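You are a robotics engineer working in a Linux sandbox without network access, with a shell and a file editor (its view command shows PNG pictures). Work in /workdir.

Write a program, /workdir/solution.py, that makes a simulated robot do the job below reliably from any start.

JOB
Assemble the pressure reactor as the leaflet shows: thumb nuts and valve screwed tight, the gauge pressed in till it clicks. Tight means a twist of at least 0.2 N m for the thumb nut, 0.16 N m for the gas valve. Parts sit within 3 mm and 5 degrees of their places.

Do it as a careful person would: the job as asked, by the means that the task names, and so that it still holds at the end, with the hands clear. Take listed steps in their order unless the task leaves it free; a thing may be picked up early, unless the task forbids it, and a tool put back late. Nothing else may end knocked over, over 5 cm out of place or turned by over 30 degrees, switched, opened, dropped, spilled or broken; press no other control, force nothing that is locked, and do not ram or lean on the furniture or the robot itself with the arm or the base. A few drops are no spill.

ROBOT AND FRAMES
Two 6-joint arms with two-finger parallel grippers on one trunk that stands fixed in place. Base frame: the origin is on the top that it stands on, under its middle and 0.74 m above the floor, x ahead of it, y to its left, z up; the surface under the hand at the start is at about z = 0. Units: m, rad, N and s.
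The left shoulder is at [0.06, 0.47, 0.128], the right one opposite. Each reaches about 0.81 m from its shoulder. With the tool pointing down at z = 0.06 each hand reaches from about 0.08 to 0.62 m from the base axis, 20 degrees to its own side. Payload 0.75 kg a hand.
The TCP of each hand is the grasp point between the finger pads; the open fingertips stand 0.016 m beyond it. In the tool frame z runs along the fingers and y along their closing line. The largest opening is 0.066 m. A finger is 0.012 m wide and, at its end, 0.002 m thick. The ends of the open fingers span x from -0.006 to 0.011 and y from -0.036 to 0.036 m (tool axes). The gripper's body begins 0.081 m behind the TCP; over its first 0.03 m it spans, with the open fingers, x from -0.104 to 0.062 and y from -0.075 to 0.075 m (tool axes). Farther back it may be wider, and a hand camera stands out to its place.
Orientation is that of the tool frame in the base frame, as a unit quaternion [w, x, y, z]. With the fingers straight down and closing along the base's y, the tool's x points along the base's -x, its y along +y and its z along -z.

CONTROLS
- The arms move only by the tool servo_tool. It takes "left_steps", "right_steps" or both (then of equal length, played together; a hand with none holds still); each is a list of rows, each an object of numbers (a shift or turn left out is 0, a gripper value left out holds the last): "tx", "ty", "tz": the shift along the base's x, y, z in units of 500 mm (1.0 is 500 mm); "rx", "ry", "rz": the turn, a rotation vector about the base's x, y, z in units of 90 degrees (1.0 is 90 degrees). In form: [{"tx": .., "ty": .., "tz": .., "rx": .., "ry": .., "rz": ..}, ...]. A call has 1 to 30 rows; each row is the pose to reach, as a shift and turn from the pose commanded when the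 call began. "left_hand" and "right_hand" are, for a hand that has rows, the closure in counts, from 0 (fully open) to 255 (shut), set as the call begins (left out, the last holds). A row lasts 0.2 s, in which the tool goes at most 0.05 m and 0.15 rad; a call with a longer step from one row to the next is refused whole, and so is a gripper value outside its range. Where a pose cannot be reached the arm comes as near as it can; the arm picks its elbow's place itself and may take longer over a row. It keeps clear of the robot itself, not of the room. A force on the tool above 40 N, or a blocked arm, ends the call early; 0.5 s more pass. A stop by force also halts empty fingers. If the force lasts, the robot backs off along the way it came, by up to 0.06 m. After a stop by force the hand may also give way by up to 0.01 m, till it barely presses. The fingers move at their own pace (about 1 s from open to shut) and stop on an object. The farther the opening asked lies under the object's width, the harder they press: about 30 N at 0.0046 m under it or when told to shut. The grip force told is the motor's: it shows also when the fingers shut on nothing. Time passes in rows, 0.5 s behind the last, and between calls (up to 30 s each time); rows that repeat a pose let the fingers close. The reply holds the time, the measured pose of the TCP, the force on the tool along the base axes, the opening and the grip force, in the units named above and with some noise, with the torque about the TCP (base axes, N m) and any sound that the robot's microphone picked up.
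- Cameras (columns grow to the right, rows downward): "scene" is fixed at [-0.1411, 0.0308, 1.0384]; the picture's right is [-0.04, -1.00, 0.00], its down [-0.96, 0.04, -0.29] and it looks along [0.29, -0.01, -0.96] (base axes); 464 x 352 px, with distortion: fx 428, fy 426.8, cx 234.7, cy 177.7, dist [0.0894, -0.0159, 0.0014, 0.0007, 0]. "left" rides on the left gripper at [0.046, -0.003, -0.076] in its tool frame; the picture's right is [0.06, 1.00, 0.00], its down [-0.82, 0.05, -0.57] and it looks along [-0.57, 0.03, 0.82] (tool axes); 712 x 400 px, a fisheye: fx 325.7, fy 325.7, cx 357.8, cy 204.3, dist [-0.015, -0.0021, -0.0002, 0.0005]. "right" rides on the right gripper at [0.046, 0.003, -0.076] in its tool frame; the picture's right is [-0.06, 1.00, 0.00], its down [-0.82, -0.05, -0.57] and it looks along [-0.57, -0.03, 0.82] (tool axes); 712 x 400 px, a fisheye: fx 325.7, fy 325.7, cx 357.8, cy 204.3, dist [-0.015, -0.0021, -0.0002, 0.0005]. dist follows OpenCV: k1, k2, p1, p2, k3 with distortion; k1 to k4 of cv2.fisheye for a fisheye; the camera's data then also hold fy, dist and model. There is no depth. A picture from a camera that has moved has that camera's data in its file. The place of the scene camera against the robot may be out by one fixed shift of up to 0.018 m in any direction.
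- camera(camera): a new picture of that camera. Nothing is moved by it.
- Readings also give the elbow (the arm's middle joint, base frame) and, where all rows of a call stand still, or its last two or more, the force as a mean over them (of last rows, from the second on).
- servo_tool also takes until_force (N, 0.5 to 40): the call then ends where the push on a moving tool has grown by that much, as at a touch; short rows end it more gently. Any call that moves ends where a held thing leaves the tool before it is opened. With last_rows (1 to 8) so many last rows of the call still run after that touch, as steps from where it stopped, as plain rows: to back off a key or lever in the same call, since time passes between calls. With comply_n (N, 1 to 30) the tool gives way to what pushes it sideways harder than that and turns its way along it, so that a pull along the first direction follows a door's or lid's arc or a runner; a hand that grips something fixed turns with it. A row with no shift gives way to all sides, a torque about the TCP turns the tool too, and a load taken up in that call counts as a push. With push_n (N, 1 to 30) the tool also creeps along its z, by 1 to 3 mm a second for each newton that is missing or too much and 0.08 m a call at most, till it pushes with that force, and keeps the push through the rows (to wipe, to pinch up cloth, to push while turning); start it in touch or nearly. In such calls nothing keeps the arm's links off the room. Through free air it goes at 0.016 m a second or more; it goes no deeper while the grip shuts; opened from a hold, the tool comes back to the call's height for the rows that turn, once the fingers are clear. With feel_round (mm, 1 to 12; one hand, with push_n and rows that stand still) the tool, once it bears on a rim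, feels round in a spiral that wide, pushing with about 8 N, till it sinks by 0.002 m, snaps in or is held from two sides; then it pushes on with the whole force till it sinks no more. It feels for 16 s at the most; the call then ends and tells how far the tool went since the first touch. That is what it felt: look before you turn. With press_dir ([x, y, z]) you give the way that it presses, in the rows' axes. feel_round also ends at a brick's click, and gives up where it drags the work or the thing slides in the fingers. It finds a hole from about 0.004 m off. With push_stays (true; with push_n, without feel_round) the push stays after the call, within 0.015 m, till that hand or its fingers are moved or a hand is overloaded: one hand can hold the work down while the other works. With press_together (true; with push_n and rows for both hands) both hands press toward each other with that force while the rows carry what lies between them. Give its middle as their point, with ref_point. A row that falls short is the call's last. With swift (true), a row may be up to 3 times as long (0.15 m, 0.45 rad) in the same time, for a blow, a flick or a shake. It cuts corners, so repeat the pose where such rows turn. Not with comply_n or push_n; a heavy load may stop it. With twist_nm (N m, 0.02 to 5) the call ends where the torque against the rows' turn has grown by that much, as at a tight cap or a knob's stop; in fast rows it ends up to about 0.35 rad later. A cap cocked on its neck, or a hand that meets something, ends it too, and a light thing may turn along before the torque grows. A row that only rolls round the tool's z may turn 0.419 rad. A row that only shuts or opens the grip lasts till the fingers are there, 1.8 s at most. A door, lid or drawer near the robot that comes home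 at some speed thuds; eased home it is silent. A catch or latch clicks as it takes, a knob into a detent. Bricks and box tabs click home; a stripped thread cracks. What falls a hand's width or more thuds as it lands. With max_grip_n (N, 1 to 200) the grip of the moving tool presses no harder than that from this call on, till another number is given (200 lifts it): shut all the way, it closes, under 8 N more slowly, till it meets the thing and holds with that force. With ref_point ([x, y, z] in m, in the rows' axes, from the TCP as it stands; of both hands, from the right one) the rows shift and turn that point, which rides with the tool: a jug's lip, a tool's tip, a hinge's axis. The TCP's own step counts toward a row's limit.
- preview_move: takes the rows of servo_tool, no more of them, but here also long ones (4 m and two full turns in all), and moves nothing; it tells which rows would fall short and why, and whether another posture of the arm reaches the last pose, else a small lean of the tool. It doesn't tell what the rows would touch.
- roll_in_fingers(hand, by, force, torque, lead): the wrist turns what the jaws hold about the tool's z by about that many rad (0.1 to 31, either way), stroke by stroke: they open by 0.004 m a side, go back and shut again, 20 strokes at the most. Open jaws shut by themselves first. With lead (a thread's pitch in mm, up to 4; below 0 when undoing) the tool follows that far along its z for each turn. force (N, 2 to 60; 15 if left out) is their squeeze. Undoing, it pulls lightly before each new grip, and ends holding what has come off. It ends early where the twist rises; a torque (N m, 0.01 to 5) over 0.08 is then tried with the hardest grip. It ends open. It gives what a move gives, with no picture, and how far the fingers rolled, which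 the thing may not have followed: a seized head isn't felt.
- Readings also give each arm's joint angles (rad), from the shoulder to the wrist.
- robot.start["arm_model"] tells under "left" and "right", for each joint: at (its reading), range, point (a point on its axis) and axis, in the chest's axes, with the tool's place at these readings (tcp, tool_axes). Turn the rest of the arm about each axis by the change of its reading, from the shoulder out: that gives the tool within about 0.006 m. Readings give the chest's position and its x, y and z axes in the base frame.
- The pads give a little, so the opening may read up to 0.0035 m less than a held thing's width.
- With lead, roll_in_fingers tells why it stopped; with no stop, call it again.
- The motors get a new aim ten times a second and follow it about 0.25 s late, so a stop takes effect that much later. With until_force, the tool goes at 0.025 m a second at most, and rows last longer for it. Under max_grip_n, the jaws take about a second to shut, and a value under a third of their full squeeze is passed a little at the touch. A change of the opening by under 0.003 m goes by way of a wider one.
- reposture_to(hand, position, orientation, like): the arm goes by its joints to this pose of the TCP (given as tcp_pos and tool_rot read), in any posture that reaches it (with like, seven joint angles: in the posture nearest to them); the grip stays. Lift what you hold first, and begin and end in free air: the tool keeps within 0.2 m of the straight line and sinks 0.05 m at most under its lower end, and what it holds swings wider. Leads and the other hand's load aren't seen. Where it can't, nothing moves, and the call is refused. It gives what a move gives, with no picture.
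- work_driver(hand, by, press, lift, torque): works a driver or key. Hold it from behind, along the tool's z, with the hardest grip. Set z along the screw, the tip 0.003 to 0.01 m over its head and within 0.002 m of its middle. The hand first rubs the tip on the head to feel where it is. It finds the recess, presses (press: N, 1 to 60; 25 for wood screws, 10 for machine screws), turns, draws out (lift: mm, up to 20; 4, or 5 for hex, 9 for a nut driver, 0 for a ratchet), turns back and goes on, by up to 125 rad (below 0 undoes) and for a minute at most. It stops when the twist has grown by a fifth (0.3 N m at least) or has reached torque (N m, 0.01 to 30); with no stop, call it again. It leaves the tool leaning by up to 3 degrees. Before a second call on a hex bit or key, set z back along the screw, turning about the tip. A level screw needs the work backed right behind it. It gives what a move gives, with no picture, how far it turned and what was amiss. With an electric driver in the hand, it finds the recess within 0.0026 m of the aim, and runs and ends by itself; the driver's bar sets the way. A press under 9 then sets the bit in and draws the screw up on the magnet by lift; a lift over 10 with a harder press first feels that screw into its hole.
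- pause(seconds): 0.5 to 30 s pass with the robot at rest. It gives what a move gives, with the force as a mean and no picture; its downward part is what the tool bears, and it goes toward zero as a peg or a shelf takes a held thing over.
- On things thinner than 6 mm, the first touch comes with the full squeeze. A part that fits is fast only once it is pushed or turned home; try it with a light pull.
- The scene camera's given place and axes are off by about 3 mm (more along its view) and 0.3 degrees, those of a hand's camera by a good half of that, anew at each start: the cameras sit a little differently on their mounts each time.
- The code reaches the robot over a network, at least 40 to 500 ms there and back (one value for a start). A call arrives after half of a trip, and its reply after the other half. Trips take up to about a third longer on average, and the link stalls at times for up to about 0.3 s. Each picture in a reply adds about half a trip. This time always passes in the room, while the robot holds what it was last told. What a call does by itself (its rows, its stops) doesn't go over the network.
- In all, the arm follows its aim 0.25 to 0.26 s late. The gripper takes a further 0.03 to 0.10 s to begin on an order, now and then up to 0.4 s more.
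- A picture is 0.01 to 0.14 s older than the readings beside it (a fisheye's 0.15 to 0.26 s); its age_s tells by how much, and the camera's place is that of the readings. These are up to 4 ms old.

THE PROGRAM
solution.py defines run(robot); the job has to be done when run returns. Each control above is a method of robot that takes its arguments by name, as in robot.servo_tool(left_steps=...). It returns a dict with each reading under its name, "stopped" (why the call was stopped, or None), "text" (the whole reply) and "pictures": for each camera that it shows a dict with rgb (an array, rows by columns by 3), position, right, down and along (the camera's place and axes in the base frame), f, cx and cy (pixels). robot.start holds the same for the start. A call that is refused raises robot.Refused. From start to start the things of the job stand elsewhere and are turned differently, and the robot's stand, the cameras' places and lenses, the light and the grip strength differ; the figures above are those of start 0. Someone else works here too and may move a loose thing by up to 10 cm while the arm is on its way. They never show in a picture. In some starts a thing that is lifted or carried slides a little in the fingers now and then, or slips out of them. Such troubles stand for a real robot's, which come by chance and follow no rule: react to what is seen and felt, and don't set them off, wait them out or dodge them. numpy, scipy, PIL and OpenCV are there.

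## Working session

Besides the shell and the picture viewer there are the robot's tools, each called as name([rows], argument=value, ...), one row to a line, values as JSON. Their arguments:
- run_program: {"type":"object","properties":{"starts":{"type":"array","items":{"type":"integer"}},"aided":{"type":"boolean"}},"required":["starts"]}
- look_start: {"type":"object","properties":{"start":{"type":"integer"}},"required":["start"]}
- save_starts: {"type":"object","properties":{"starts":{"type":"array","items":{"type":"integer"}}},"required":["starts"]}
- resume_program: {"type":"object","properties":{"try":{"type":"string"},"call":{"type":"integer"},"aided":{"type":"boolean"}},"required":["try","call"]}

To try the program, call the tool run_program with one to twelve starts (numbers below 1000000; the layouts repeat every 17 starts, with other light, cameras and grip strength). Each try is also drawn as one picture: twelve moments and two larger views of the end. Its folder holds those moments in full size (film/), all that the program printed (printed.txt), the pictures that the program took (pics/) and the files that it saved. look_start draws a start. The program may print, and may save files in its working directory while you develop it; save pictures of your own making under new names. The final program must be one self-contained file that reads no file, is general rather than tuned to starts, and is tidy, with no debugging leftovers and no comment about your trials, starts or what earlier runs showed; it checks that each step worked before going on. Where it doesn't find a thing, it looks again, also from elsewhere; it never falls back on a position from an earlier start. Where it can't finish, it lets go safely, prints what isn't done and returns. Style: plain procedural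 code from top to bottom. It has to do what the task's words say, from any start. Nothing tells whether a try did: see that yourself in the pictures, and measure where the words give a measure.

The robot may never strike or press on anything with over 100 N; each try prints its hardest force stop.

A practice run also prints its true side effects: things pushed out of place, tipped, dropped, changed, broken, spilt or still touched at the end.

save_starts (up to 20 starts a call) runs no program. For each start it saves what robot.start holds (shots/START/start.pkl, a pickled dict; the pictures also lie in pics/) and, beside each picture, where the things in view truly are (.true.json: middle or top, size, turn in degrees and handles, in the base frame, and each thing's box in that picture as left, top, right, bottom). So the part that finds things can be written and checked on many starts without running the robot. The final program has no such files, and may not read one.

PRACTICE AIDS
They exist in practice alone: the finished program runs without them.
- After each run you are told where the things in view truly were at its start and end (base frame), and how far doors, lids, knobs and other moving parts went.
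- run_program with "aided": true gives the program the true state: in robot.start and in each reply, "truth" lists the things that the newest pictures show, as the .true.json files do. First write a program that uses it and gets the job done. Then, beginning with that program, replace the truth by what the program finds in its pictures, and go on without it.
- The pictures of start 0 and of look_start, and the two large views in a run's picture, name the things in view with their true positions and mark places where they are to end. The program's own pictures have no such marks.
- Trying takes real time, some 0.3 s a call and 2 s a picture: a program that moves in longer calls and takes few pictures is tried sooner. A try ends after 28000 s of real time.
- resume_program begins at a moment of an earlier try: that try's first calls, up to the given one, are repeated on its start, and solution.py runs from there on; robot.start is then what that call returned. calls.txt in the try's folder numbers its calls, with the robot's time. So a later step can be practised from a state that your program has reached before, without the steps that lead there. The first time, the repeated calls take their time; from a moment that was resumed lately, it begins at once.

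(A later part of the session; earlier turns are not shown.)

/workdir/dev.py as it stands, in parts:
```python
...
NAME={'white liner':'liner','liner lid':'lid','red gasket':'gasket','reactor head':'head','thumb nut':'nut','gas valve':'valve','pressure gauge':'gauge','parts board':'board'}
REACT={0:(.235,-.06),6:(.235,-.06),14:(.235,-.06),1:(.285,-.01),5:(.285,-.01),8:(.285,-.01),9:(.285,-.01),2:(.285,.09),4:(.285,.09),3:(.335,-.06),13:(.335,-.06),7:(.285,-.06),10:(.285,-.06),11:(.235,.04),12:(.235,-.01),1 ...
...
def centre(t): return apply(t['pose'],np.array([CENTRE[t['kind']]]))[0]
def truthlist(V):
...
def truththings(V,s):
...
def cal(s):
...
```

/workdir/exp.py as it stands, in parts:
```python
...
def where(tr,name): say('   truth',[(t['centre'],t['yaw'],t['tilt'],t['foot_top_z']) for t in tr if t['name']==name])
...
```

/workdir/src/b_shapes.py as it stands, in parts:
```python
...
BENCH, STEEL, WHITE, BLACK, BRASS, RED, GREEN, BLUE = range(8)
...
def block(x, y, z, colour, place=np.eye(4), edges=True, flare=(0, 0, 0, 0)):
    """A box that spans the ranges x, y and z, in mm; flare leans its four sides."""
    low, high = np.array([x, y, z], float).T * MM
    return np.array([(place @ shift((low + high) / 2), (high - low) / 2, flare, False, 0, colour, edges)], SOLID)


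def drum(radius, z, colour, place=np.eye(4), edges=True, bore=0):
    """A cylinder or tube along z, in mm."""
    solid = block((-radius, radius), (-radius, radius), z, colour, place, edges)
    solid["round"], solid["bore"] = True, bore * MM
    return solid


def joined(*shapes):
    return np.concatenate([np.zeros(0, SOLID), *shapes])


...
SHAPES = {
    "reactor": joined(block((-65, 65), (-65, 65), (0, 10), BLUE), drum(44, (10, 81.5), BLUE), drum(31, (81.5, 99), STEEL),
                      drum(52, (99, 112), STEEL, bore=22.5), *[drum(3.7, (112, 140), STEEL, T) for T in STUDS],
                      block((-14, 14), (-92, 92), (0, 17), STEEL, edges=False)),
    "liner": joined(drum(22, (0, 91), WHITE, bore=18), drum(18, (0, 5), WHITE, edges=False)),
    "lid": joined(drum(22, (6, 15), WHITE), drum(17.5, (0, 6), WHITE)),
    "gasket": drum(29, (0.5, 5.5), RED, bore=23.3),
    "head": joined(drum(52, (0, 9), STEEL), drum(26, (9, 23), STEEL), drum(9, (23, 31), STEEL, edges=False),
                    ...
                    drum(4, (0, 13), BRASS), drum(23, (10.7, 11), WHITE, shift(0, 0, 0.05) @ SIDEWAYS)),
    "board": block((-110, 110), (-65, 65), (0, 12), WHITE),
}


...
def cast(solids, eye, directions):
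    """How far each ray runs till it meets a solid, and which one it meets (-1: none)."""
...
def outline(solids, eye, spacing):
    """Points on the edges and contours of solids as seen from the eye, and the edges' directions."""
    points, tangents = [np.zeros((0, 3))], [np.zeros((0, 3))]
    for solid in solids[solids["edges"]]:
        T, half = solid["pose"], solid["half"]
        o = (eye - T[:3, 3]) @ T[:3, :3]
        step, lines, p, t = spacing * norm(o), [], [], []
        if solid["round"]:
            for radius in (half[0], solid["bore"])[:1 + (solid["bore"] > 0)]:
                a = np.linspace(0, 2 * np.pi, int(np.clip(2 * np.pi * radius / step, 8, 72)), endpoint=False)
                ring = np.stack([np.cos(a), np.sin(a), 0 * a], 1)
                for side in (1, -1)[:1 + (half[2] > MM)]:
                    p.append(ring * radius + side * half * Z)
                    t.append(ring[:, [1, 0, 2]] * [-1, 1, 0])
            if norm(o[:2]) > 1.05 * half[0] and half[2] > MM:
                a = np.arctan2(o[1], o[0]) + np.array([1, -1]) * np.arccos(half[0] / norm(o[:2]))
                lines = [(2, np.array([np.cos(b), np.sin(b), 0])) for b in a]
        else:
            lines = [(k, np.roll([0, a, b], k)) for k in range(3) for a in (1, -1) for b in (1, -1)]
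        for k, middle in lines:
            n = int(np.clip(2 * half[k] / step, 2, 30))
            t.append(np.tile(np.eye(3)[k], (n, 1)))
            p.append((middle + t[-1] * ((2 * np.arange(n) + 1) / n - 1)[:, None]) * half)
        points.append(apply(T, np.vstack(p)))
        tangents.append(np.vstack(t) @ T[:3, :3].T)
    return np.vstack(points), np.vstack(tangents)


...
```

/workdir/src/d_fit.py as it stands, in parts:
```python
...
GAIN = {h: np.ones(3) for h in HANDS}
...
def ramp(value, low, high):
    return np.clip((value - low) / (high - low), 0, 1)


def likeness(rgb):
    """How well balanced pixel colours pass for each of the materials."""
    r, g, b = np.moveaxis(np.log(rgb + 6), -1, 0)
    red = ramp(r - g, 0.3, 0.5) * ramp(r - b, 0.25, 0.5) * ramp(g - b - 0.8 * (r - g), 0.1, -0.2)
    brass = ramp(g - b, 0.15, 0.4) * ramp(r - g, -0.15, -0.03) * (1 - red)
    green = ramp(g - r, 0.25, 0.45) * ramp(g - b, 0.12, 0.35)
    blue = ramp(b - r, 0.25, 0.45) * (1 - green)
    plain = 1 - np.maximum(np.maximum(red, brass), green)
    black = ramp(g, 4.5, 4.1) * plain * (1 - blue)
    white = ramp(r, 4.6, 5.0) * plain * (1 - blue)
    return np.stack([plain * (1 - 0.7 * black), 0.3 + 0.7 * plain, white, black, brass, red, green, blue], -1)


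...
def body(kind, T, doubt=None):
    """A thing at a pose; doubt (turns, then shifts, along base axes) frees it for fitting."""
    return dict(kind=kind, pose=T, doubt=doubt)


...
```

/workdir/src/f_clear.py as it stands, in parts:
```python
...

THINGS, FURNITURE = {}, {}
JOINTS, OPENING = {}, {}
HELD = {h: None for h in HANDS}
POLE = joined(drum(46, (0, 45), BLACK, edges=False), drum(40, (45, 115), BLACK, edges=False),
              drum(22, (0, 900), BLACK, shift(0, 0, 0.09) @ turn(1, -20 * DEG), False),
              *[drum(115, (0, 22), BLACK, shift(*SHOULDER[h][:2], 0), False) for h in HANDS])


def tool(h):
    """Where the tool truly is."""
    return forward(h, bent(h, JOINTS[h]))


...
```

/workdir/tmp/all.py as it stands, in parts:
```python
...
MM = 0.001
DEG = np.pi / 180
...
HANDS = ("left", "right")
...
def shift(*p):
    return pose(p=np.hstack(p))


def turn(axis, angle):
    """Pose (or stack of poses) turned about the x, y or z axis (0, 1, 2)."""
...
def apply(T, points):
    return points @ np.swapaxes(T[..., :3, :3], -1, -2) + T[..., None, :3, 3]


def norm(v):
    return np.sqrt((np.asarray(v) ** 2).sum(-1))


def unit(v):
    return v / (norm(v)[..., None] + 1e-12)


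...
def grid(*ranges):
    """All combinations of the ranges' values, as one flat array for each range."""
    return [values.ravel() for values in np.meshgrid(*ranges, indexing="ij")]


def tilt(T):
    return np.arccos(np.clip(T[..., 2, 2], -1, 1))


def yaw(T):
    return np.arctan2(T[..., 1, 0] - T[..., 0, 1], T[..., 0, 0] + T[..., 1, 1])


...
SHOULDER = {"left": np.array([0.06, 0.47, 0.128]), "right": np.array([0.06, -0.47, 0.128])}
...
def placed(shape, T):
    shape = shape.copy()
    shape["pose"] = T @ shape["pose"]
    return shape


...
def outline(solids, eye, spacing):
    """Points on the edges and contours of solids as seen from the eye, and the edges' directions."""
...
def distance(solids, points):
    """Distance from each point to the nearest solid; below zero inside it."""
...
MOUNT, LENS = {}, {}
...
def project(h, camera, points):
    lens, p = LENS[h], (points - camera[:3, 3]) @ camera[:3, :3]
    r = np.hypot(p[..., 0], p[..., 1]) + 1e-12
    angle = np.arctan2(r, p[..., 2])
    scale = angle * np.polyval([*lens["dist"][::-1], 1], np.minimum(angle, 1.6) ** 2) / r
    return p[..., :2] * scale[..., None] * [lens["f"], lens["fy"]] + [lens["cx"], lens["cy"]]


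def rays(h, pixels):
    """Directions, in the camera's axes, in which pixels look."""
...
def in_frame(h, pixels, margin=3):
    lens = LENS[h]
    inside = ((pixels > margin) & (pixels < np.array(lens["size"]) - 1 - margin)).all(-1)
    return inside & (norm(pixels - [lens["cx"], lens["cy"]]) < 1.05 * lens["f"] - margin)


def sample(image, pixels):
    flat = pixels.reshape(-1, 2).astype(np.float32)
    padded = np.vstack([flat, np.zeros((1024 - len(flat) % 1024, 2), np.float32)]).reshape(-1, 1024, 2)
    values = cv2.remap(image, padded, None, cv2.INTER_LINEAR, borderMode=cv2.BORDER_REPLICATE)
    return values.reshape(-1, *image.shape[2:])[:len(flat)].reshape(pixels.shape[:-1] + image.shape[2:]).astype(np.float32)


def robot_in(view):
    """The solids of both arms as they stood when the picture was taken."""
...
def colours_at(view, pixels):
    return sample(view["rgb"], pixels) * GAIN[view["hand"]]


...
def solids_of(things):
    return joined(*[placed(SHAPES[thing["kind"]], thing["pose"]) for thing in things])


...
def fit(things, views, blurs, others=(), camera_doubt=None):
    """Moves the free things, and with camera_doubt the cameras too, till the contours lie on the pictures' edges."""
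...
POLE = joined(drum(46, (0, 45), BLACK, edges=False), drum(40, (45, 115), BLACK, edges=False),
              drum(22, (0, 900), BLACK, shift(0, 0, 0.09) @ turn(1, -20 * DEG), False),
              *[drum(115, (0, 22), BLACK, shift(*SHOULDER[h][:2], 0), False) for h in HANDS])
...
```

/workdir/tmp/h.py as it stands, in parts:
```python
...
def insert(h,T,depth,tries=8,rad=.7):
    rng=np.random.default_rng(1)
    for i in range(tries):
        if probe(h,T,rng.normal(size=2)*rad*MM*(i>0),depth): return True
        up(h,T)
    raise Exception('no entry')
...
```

View /workdir/tmp/m.png

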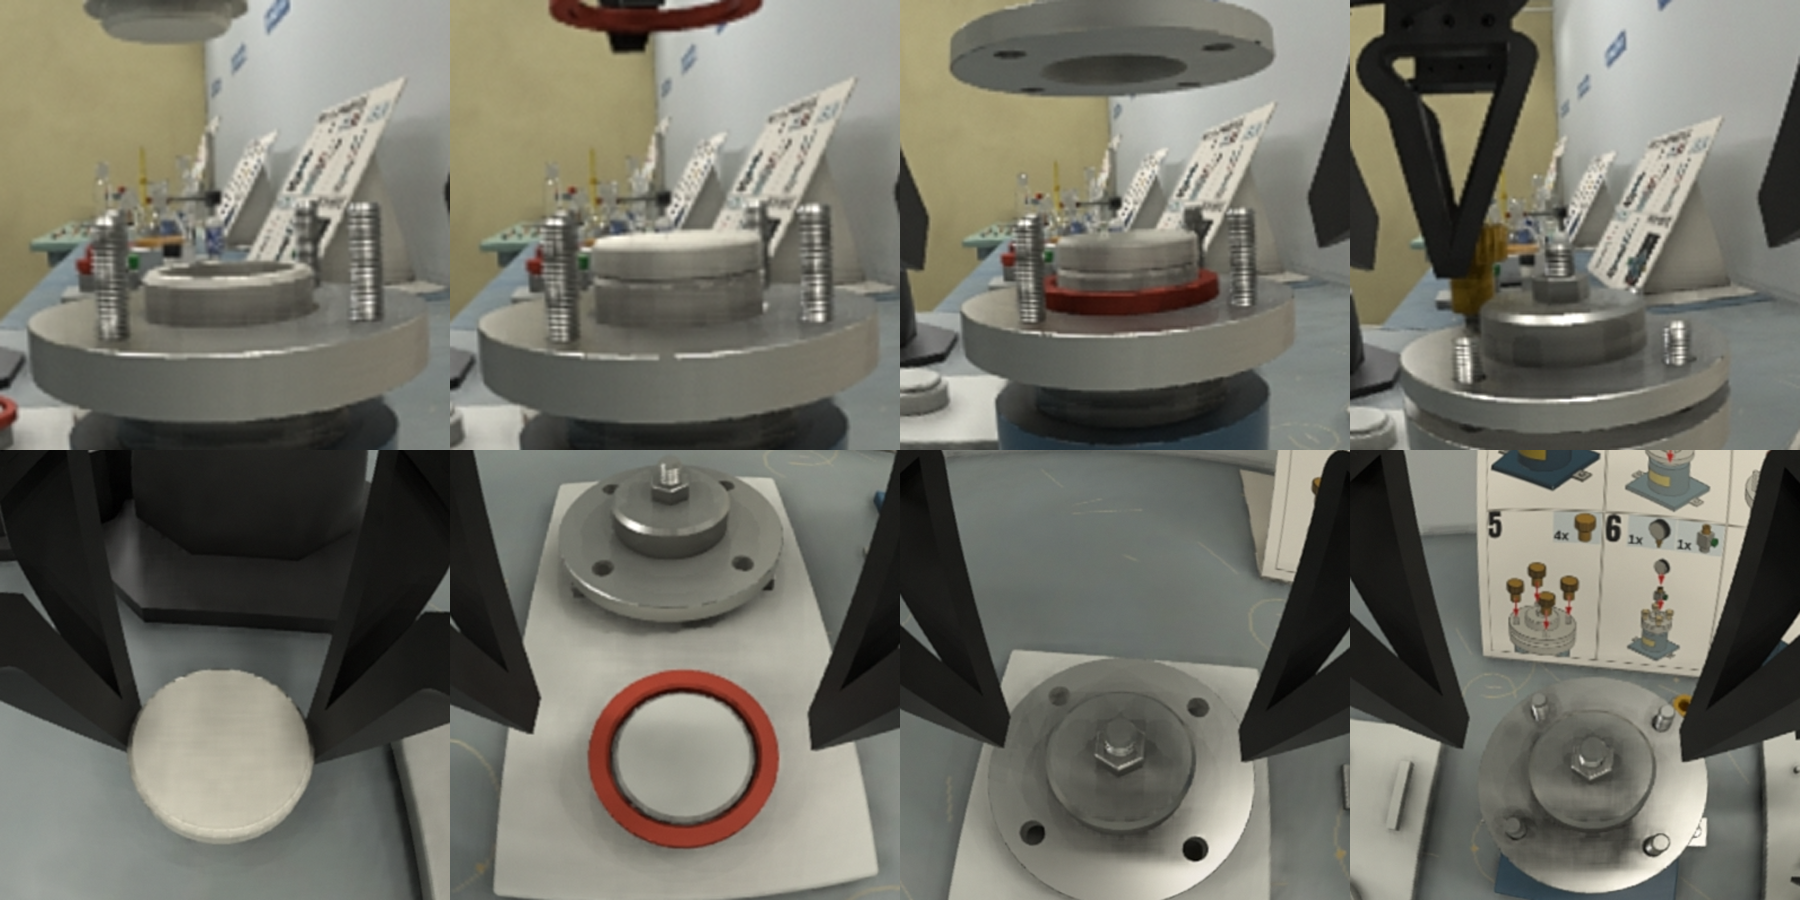

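```bash
cd /workdir; python3 - <<'E'
s=open('src/b_shapes.py').read()
s=s.replace('''            for radius in (half[0], solid["bore"])[:1 + (solid["bore"] > 0)]:
                a = np.linspace(0, 2 * np.pi, int(np.clip(2 * np.pi * radius / step, 8, 72)), endpoint=False)
                ring = np.stack([np.cos(a), np.sin(a), 0 * a], 1)
                for side in (1, -1)[:1 + (half[2] > MM)]:
                    p.append(ring * radius + side * half * Z)
                    t.append(ring[:, [1, 0, 2]] * [-1, 1, 0])
''','''            for radius, z in ((half[0], half[2]), (half[0] * (half[2] > MM), -half[2]), (solid["bore"], half[2])):
                a = np.linspace(0, 2 * np.pi, int(np.clip(2 * np.pi * radius / step, 8, 72)) * (radius > 0), endpoint=False)
                p.append(np.c_[radius * np.cos(a), radius * np.sin(a), z + 0 * a])
                t.append(np.c_[-np.sin(a), np.cos(a), 0 * a])
''')
s=s.replace('drum(31, (81.5, 99), STEEL)','drum(31, (81.5, 99), BLACK)')
s=s.replace('''block((-14, 14), (-92, 92), (0, 17), STEEL, edges=False)),''','''block((-12, 12), (-88, 88), (0, 8), STEEL, edges=False)),''')
s=s.replace('drum(29, (0.5, 5.5), RED, bore=23.3)','drum(29, (0, 6), RED, bore=23.3)')
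s=s.replace('''    "board": block((-110, 110), (-65, 65), (0, 12), WHITE),
''','''    "board": block((-110, 110), (-65, 65), (0, 12), WHITE),
    "leaflet": block((0, 3), (-210, 210), (0, 297), WHITE, turn(1, 27 * DEG)),
''')
open('src/b_shapes.py','w').write(s)
E
ls tmp/c_*.pkl | wc -l; cat > tmp/t.py <<'E'
import sys; sys.path.insert(0,'/workdir')
from dev import *
D={}
for s in [111,112,113,114,116,118,122]:
    V=cal(s); T=truththings(V,s)
    for t in T:
        t['doubt']=[.002,.002,.1,.005,.005,.005]; fit([t],V,[6,4,3,2,1.5,1],[o for o in T if o is not t])
    z0=np.median([centre(t)[2]-t['true'][2] for t in T if t['kind']=='nut'])
    print(s,' '.join('%s %.1f %.2f'%(t['kind'][:3],(centre(t)[2]-t['true'][2]-z0)*1e3,t['match']) for t in T if t['kind']!='nut'))
    S=solids_of(T); own=np.concatenate([[t['kind']+str(c) for c in SHAPES[t['kind']]['colour']] for t in T])
    for v in V:
        px=np.transpose(grid(np.arange(4,712,5.),np.arange(4,400,5.))); px=px[in_frame(v['hand'],px)]; A=joined(S,robot_in(v),POLE); e=v['pose'][:3,3]
        m=[cast(A,e,rays(v['hand'],px+d)@v['pose'][:3,:3].T)[1] for d in ([2,2],[-2,-2],[2,-2],[-2,2])]; ok=(np.array(m)==m[0]).all(0)&(m[0]<len(S))
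        d=rays(v['hand'],px)@v['pose'][:3,:3].T; g=e-d*e[2]/d[:,2:]; ok&=(m[0]>=0)|((d[:,2]<0)&(g[:,0]>0)&(g[:,0]<.36)&(abs(g[:,1])<.36))
        c=np.log(colours_at(v,px[ok])+6); n=np.append(own,'bench')[m[0][ok]]
        for k in set(n): D.setdefault(k,[]).append(c[n==k])
for k in sorted(D):
    c=np.vstack(D[k]); P=[3,15,50,85,97]; print('%-9s'%k,'g',np.percentile(c[:,1],P),'r-g',np.percentile(c[:,0]-c[:,1],P),'b-r',np.percentile(c[:,2]-c[:,0],P))
E
python3 tmp/t.py
```

```text
19
111 rea 2.3 0.67 lin 1.9 0.63 lid -0.1 0.49 gas 1.6 0.62 hea 2.0 0.57 gau 1.1 0.69 boa 1.0 0.63 boa 0.7 0.63
112 rea 0.8 0.55 lin 0.8 0.53 lid 0.8 0.56 gas 1.7 0.50 hea 1.9 0.51 val 1.0 0.60 gau -0.8 0.62 boa 1.3 0.66 boa 1.3 0.59
113 rea -0.2 0.58 lin -0.5 0.68 lid -1.4 0.67 gas -0.5 0.63 hea -0.2 0.66 val 1.4 0.58 gau 0.4 0.61 boa -0.7 0.70 boa 0.8 0.58
114 rea 1.7 0.57 lin -0.1 0.51 lid 3.9 0.48 gas 1.3 0.55 hea 0.9 0.50 val 1.6 0.64 boa 1.1 0.45 boa 0.1 0.65
116 rea 1.3 0.62 lin 1.8 0.53 lid 1.8 0.54 gas 1.8 0.48 hea 1.3 0.51 val 0.9 0.65 boa 1.6 0.56 boa 0.3 0.73
118 rea 0.9 0.56 lin 0.5 0.66 lid 5.3 0.44 gas -0.7 0.66 hea 0.2 0.57 val 0.3 0.66 boa -0.4 0.60 boa 1.8 0.60
122 rea -0.0 0.64 lin -0.7 0.63 lid -0.6 0.57 gas 0.3 0.57 hea 0.1 0.56 gau 0.4 0.68 boa 0.4 0.64 boa 0.8 0.60
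bench     g [4.5  4.71 4.85 4.95 5.02] r-g [-0.12 -0.11 -0.1  -0.09 -0.08] b-r [0.1  0.12 0.14 0.15 0.17]
board2    g [4.62 5.03 5.19 5.27 5.32] r-g [-0.07 -0.06 -0.05 -0.05 -0.04] b-r [0.03 0.04 0.06 0.07 0.08]
gasket5   g [3.67 4.03 4.23 4.34 4.43] r-g [0.6  0.68 0.73 0.78 0.82] b-r [-1.04 -0.98 -0.91 -0.83 -0.72]
gauge2    g [4.48 4.71 4.84 4.93 4.98] r-g [-0.1  -0.09 -0.08 -0.06 -0.05] b-r [0.03 0.04 0.07 0.08 0.1 ]
gauge3    g [3.34 3.52 3.78 4.14 4.4 ] r-g [-0.13 -0.1  -0.07 -0.05 -0.04] b-r [0.05 0.07 0.1  0.13 0.17]
head1     g [4.41 4.76 5.04 5.33 5.46] r-g [-0.08 -0.07 -0.06 -0.04 -0.01] b-r [0.01 0.04 0.06 0.08 0.09]
head3     g [3.12 3.48 3.91 4.12 4.21] r-g [-0.11 -0.1  -0.08 -0.05 -0.02] b-r [-0.    0.02  0.05  0.09  0.14]
lid2      g [4.92 5.21 5.29 5.43 5.49] r-g [-0.06 -0.05 -0.04 -0.03 -0.01] b-r [0.01 0.01 0.03 0.05 0.07]
liner2    g [4.17 4.4  4.88 5.19 5.41] r-g [-0.08 -0.06 -0.05 -0.04 -0.03] b-r [-0.04 -0.01  0.03  0.05  0.06]
nut4      g [4.08 4.45 4.8  5.12 5.33] r-g [-0.01  0.13  0.17  0.19  0.21] b-r [-1.29 -1.2  -1.12 -0.94 -0.45]
reactor1  g [4.35 4.68 4.98 5.33 5.48] r-g [-0.09 -0.07 -0.06 -0.03 -0.  ] b-r [-0.    0.04  0.06  0.08  0.11]
reactor3  g [3.64 3.9  4.08 4.37 5.05] r-g [-0.09 -0.08 -0.06 -0.05 -0.04] b-r [0.01 0.03 0.05 0.06 0.09]
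reactor7  g [3.71 3.96 4.22 4.43 4.64] r-g [-0.47 -0.41 -0.32 -0.24 -0.08] b-r [-0.24  0.39  0.51  0.63  0.71]
valve1    g [4.18 4.37 4.55 4.9  5.14] r-g [-0.16 -0.12 -0.09 -0.05 -0.04] b-r [0.01 0.03 0.08 0.13 0.15]
valve4    g [3.36 4.01 4.39 4.91 5.16] r-g [0.04 0.11 0.16 0.23 0.35] b-r [-2.09 -1.55 -1.07 -0.83 -0.53]
valve6    g [3.68 4.15 4.49 4.76 4.93] r-g [-1.18 -1.02 -0.88 -0.66 -0.33] b-r [0.02 0.2  0.28 0.37 0.48]
```

```bash
cd /workdir; python3 - <<'E'
s=open('src/d_fit.py').read()
s=s.replace('''    white = ramp(r, 4.6, 5.0) * plain * (1 - blue)
''','''    white = ramp(b - r, 0.12, 0.075) * ramp(g, 4.0, 4.5) * plain
''')
open('src/d_fit.py','w').write(s)
s=open('src/f_clear.py').read()
a=s.index('THINGS, FURNITURE'); b=s.index('def tool(h)')
s=s[:a]+'JOINTS, OPENING = {}, {}\nHELD = {h: None for h in HANDS}\n\n\n'+s[b:]
open('src/f_clear.py','w').write(s)
E
cat > src/e_find.py <<'E'


# ---------------------------------------------------------------- finding things

THINGS, FURNITURE, PATTERNS = {}, {}, {}
POLE = joined(drum(46, (0, 45), BLACK, edges=False), drum(40, (45, 115), BLACK, edges=False),
              drum(22, (0, 900), BLACK, shift(0, 0, 0.09) @ turn(1, -20 * DEG), False),
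              *[drum(115, (0, 22), BLACK, shift(*SHOULDER[h][:2], 0), False) for h in HANDS])


def attitudes(tilts, headings, spins=(0,)):
    t, a, s = (np.array(values) * DEG for values in grid(tilts, headings, spins))
    return turn(2, a) @ turn(1, t) @ turn(2, s)


ROUND = range(0, 360, 24)
ANY_WAY = np.vstack([attitudes([0], range(0, 360, 15)), attitudes([55, 70, 90, 108, 125], ROUND, range(0, 360, 30))])
ATTITUDES = {
    "reactor": attitudes([0], range(-40, 50, 10)), "leaflet": attitudes([0], range(-12, 13, 4)),
    "board": attitudes([0], range(-90, 90, 5)), "head": attitudes([0], range(0, 90, 10)),
    "liner": np.vstack([attitudes([0, 180], [0]), attitudes([90], range(0, 360, 15))]),
    "lid": np.vstack([attitudes([0, 180], [0]), attitudes([25, 155], range(0, 360, 45))]),
    "gasket": np.vstack([attitudes([0], [0]), attitudes([15, 35], range(0, 360, 45))]),
    "nut": np.vstack([attitudes([0, 180], [0]), attitudes([78, 95], ROUND)]), "valve": ANY_WAY, "gauge": ANY_WAY,
}


def marks_in(view, blur):
    """For each pixel: its likeness to the materials, and the edges near it as a tensor."""
    rgb = cv2.GaussianBlur(view["rgb"].astype(np.float32), None, 0.8) * GAIN[view["hand"]]
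    u, v = (cv2.Sobel(np.sqrt(rgb + 8), -1, *order) / 4 for order in ((1, 0), (0, 1)))
    tensor = np.stack([(u * u).sum(-1), (u * v).sum(-1), (v * v).sum(-1)], -1)
    tensor /= tensor[..., :1] + tensor[..., 2:] + 0.5
    return [cv2.GaussianBlur(maps, None, blur) for maps in (likeness(rgb)[..., WHITE:], tensor * max(1, 0.7 * blur))]


def depths_in(view, solids):
    """How far the view is free of the solids and the robot, at every fourth pixel."""
    h, camera = view["hand"], view["pose"]
    pixels = np.stack(np.meshgrid(*[np.arange(0, size, 4.0) for size in LENS[h]["size"]]), -1)
    directions = rays(h, pixels).reshape(-1, 3) @ camera[:3, :3].T
    depth = cast(joined(solids, robot_in(view)), camera[:3, 3], directions)[0].reshape(pixels.shape[:2])
    return cv2.erode((depth.clip(max=0.6) * in_frame(h, pixels)).astype(np.float32), np.ones((3, 3)))


def gather(views, low, high, pitch, known):
    """Cuts a box into cells. For each: the mean likeness to the materials, and the level edges that the pictures show there."""
    x, y, z = (np.arange(a, b, pitch) for a, b in zip(low, high))
    sums, count = np.zeros((len(x), len(y), len(z), 10), np.float32), np.zeros((len(x), len(y), len(z), 1), np.float32)
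    layer = np.stack(np.meshgrid(x, y, [0.0], indexing="ij"), -1)[:, :, 0]
    for view in views:
        h, eye = view["hand"], view["pose"][:3, 3]
        (materials, edges), free = marks_in(view, 0.35 * pitch * LENS[h]["f"] / max(eye[2], 0.15)), depths_in(view, known)
        for k, height in enumerate(z):
            pixels = project(h, view["pose"], layer + height * Z)
            seen = norm(layer + height * Z - eye) < sample(free, pixels / 4)
            a, b = (rate[seen] for rate in np.gradient(pixels, axis=(0, 1)))
            tensor = sample(edges, pixels[seen])
            aa, ab, bb = ((tensor * np.c_[p[:, 0] * q[:, 0], p[:, 0] * q[:, 1] + p[:, 1] * q[:, 0], p[:, 1] * q[:, 1]]).sum(1)
                          for p, q in ((a, a), (a, b), (b, b)))
            strength = (tensor[:, 0] + tensor[:, 2]) / (aa + bb + 1e-9)
            sums[:, :, k][seen] += np.c_[(bb - aa) * strength, -2 * ab * strength, sample(materials, pixels[seen])][:, [0, 1, *range(2, 8), 0, 0]]
            count[:, :, k][seen] += 1
    return dict(low=np.array(low), pitch=pitch, cells=sums[..., :8] / (count + 0.7))


def lowest(shape):
    """The height of a shape's lowest point."""
    up, half = np.abs(shape["pose"][:, 2, :3]), shape["half"]
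    down = np.where(shape["round"], norm(up[:, :2]) * half[:, 0] + up[:, 2] * half[:, 2], (up * half).sum(1))
    return (shape["pose"][:, 2, 3] - down).min()


def patterns(kind):
    """For each attitude of a resting thing: its pose, and the points, channels and weights that tell it in the cells."""
    if kind not in PATTERNS:
        shape, random, PATTERNS[kind] = SHAPES[kind], np.random.default_rng(0), []
        inner, colours = [], []
        for solid in shape[(shape["colour"] != STEEL) | (kind == "head")][:, None]:
            points = apply(solid["pose"][0], random.uniform(-1, 1, (400, 3)) * solid["half"][0] * 0.95)
            inner.append(points[distance(solid, points) < 0][:24])
            colours += [max(solid["colour"][0], WHITE)] * len(inner[-1])
        for T in ATTITUDES[kind]:
            T = shift(*-(T @ shape["pose"][0])[:2, 3], -lowest(placed(shape, T))) @ T
            solids, eye = placed(shape, T), np.array([0, 0, 2.0])
            points, tangents = outline(solids, eye, norm(shape["half"][0]) / 12)
            level = (tangents[:, 0] + 1j * tangents[:, 1]) ** 2
            shown = (cast(solids, eye, unit(points - eye))[0] > norm(points - eye) - 2 * MM) & (np.abs(level) > 0.6)
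            points, level = points[shown], level[shown] / shown.sum()
            PATTERNS[kind].append((T, np.vstack([points, points, apply(T, np.vstack(inner))]),
                                   np.r_[np.repeat([0, 1], len(points)), colours],
                                   np.r_[level.real, level.imag, np.full(len(colours), 0.6 / len(colours))]))
    return PATTERNS[kind]


def guesses(kind, field, supports):
    """Poses on the supports at which a kind of thing may stand, with their scores, best first."""
    cells, pitch, key = field["cells"], field["pitch"], max(SHAPES[kind]["colour"][0], WHITE)
    cue = cv2.blur(cells[..., key].max(2), (2, 2)) if kind != "gasket" else cv2.blur(cells[..., key].max(2), (17, 17)) * 4
    spots = np.argwhere(cue > 0.3)
    spots = spots[np.argsort(-cue[tuple(spots.T)])[:200000 // len(ATTITUDES[kind])]]
    found = []
    for T, points, channels, weights in patterns(kind) if len(spots) else []:
        for support in supports:
            x, y, z = np.round((points + Z * (support - field["low"][2])) / pitch).astype(int).T
            use = (z >= 0) & (z < cells.shape[2])
            i, j = (np.clip(spots[:, k:k + 1] + offset[use], 0, cells.shape[k] - 1) for k, offset in enumerate((x, y)))
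            scores = cells[i, j, z[use], channels[use]] @ weights[use]
            for _ in range(6):
                best = scores.argmax()
                found.append((scores[best], shift(field["low"][:2] + spots[best] * pitch, support) @ T))
                scores[norm(spots - spots[best]) * pitch < 0.02] = -1
    return sorted(found, key=lambda guess: -guess[0])
E
cat > tmp/t2.py <<'E'
import sys; sys.path.insert(0,'/workdir')
from dev import *
for s in map(int,sys.argv[1:]):
    V=cal(s); t0=time.time(); TL=truthlist(V); print('==',s)
    F=gather(V,(.1,-.6,0),(.7,.4,.125),.008,POLE); t1=time.time()
    for k in('reactor','leaflet'):
        G=guesses(k,F,[0]); print(k,REACT[s%17],[(round(float(a),2),(T[:2,3]*1e3).round(),round(yaw(T)/DEG)) for a,T in G[:3]]); THINGS[k]=body(k,G[0][1],[.01,.01,.1,.01,.01,.004]); fit([THINGS[k]],V,[8,6,4,3,2,1.5]); print('   ',THINGS[k]['pose'][:3,3]*1e3,THINGS[k]['match'])
    t2=time.time(); F=gather(V,(-.06,-.48,0),(.6,.54,.106),.004,joined(POLE,solids_of(THINGS.values()))); t3=time.time()
    for k,sup in (('board',[0]),('head',[.02]),('gasket',[.026]),('liner',[0]),('lid',[0]),('gauge',[0,.012]),('valve',[0,.012]),('nut',[0,.012])):
        t=time.time(); G=guesses(k,F,sup); tr=np.array([u['centre'] for u in TL if NAME[u['name']]==k]); o=[]; seen=[]
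        for a,T in G:
            c=centre(body(k,T))
            if any(norm(c-u)<.025 for u in seen): continue
            seen.append(c); o.append('%.2f:%d t%d'%(a,norm(tr-c).min()*1e3,round(tilt(T)/DEG)))
            if len(o)>len(tr)+1: break
        print(k,[u['tilt'] for u in TL if NAME[u['name']]==k],o,round(time.time()-t,1))
    print(t1-t0,t2-t1,t3-t2)
E
python3 tmp/t2.py 111 114 119 122
```

```text
== 111
reactor (0.285, -0.01) [(0.4, array([292., -16.]), 0), (0.35, array([292., -16.]), -10), (0.34, array([292., -16.]), 10)]
    [292.21  -8.76   0.41] 0.7509912418184312
leaflet (0.285, -0.01) [(0.42, array([447., -72.]), 0), (0.42, array([447., -96.]), 0), (0.42, array([ 447., -152.]), 0)]
    [445.11 -87.92   5.87] 0.7152895916737697
board [0, 0] ['1.07:8 t0', '0.97:10 t0', '0.76:56 t0', '0.74:32 t0'] 0.7
head [0] ['0.70:8 t0', '0.39:33 t0', '0.36:25 t0'] 2.5
gasket [0] ['1.04:8 t0', '0.25:28 t35', '0.22:23 t35'] 0.1
liner [0] ['1.03:5 t0', '0.66:301 t90', '0.65:328 t90'] 0.9
lid [0] ['1.09:9 t0', '0.89:204 t25', '0.72:422 t0'] 1.3
gauge [0] ['0.55:8 t0', '0.25:716 t55', '0.25:732 t55'] 6.4
valve [90] ['0.48:4 t90', '0.26:22 t70', '0.25:27 t90'] 4.7
nut [0, 0, 90, 0] ['1.03:7 t0', '0.88:7 t0', '0.83:5 t0', '0.80:5 t95', '0.28:29 t78', '0.25:105 t95'] 0.2
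4.682659149169922 1.7355833053588867 9.419618129730225
== 114
reactor (0.235, -0.01) [(0.44, array([236.,  -8.]), 0), (0.34, array([244.,  -8.]), 10), (0.33, array([236., -16.]), -10)]
    [238.35 -11.28   2.37] 0.6451861355124826
leaflet (0.235, -0.01) [(0.44, array([391., -96.]), 0), (0.44, array([ 391., -144.]), 0), (0.43, array([391., -91.]), -4)]
    [389.81 -92.65   7.26] 0.8694702962827976
board [0, 0] ['1.17:1 t0', '1.02:5 t0', '0.77:44 t0', '0.74:40 t0'] 1.3
head [0] ['0.58:7 t0', '0.38:27 t0', '0.36:31 t0'] 4.7
gasket [0] ['1.06:4 t0', '0.27:33 t35', '0.20:32 t35'] 0.2
liner [0] ['1.13:4 t0', '0.73:110 t0', '0.72:137 t0'] 2.2
lid [0] ['1.12:5 t0', '0.79:228 t25', '0.74:143 t25'] 2.5
gauge [107] ['0.56:5 t108', '0.37:29 t90', '0.31:23 t125'] 6.6
valve [0] ['0.58:1 t0', '0.27:24 t70', '0.26:28 t55'] 2.3
nut [0, 0, 0, 0] ['1.10:3 t0', '1.06:3 t0', '1.04:2 t0', '1.01:2 t0', '0.41:173 t180', '0.28:292 t0'] 0.3
4.576288938522339 1.436307668685913 12.503189086914062
== 119
reactor (0.235, -0.06) [(0.49, array([236., -56.]), 0), (0.38, array([236., -56.]), -10), (0.36, array([236., -56.]), 10)]
    [232.77 -55.38   1.73] 0.6476743904369061
leaflet (0.235, -0.06) [(0.42, array([ 383., -240.]), 0), (0.42, array([ 383., -200.]), 0), (0.41, array([ 375., -189.]), 4)]
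    [ 377.08 -237.13    2.19] 0.5145589226554818
board [0, 0] ['1.18:4 t0', '1.07:4 t0', '0.90:25 t0', '0.77:43 t0'] 1.4
head [0] ['0.59:4 t0', '0.39:22 t0', '0.36:29 t0'] 4.1
gasket [0] ['1.08:1 t0', '0.22:29 t35', '0.16:51 t0'] 0.1
liner [0] ['1.15:5 t0', '0.70:127 t90', '0.70:198 t90'] 1.6
lid [0] ['1.09:5 t0', '0.88:351 t25', '0.74:302 t0'] 2.0
gauge [65] ['0.44:39 t55', '0.42:24 t90', '0.29:353 t0'] 6.1
valve [0] ['0.65:6 t0', '0.26:36 t55', '0.22:40 t125'] 1.4
nut [0, 0, 0, 0] ['1.01:7 t0', '0.96:5 t0', '0.90:8 t0', '0.84:5 t0', '0.38:65 t0', '0.35:22 t78'] 0.3
7.429166793823242 2.0687530040740967 15.062459707260132
== 122
reactor (0.335, -0.06) [(0.52, array([332., -64.]), 0), (0.43, array([332., -64.]), -10), (0.38, array([332., -64.]), 10)]
    [331.91 -63.09  -0.35] 0.7265678211407873
leaflet (0.335, -0.06) [(0.43, array([ 487., -136.]), 0), (0.41, array([ 487., -112.]), 0), (0.41, array([487., -88.]), 0)]
    [ 484.04 -143.97    5.8 ] 0.8378051985016788
board [0, 0] ['1.08:6 t0', '1.04:4 t0', '0.87:30 t0', '0.72:45 t0'] 1.7
head [0] ['0.64:0 t0', '0.36:115 t0', '0.35:26 t0'] 5.9
gasket [0] ['1.10:2 t0', '0.21:25 t35', '0.20:27 t35'] 0.1
liner [0] ['1.15:1 t0', '0.67:182 t90', '0.66:181 t90'] 1.4
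lid [0] ['1.02:2 t0', '0.99:232 t25', '0.72:233 t0'] 1.7
gauge [0] ['0.61:7 t0', '0.26:23 t125', '0.26:22 t108'] 4.4
valve [54] ['0.42:6 t55', '0.35:33 t55', '0.13:30 t125'] 1.2
nut [0, 0, 0, 0] ['0.98:6 t0', '0.95:5 t0', '0.94:8 t0', '0.94:4 t0', '0.56:89 t0', '0.36:29 t95'] 0.6
6.7561492919921875 1.8528969287872314 17.92943239212036
```

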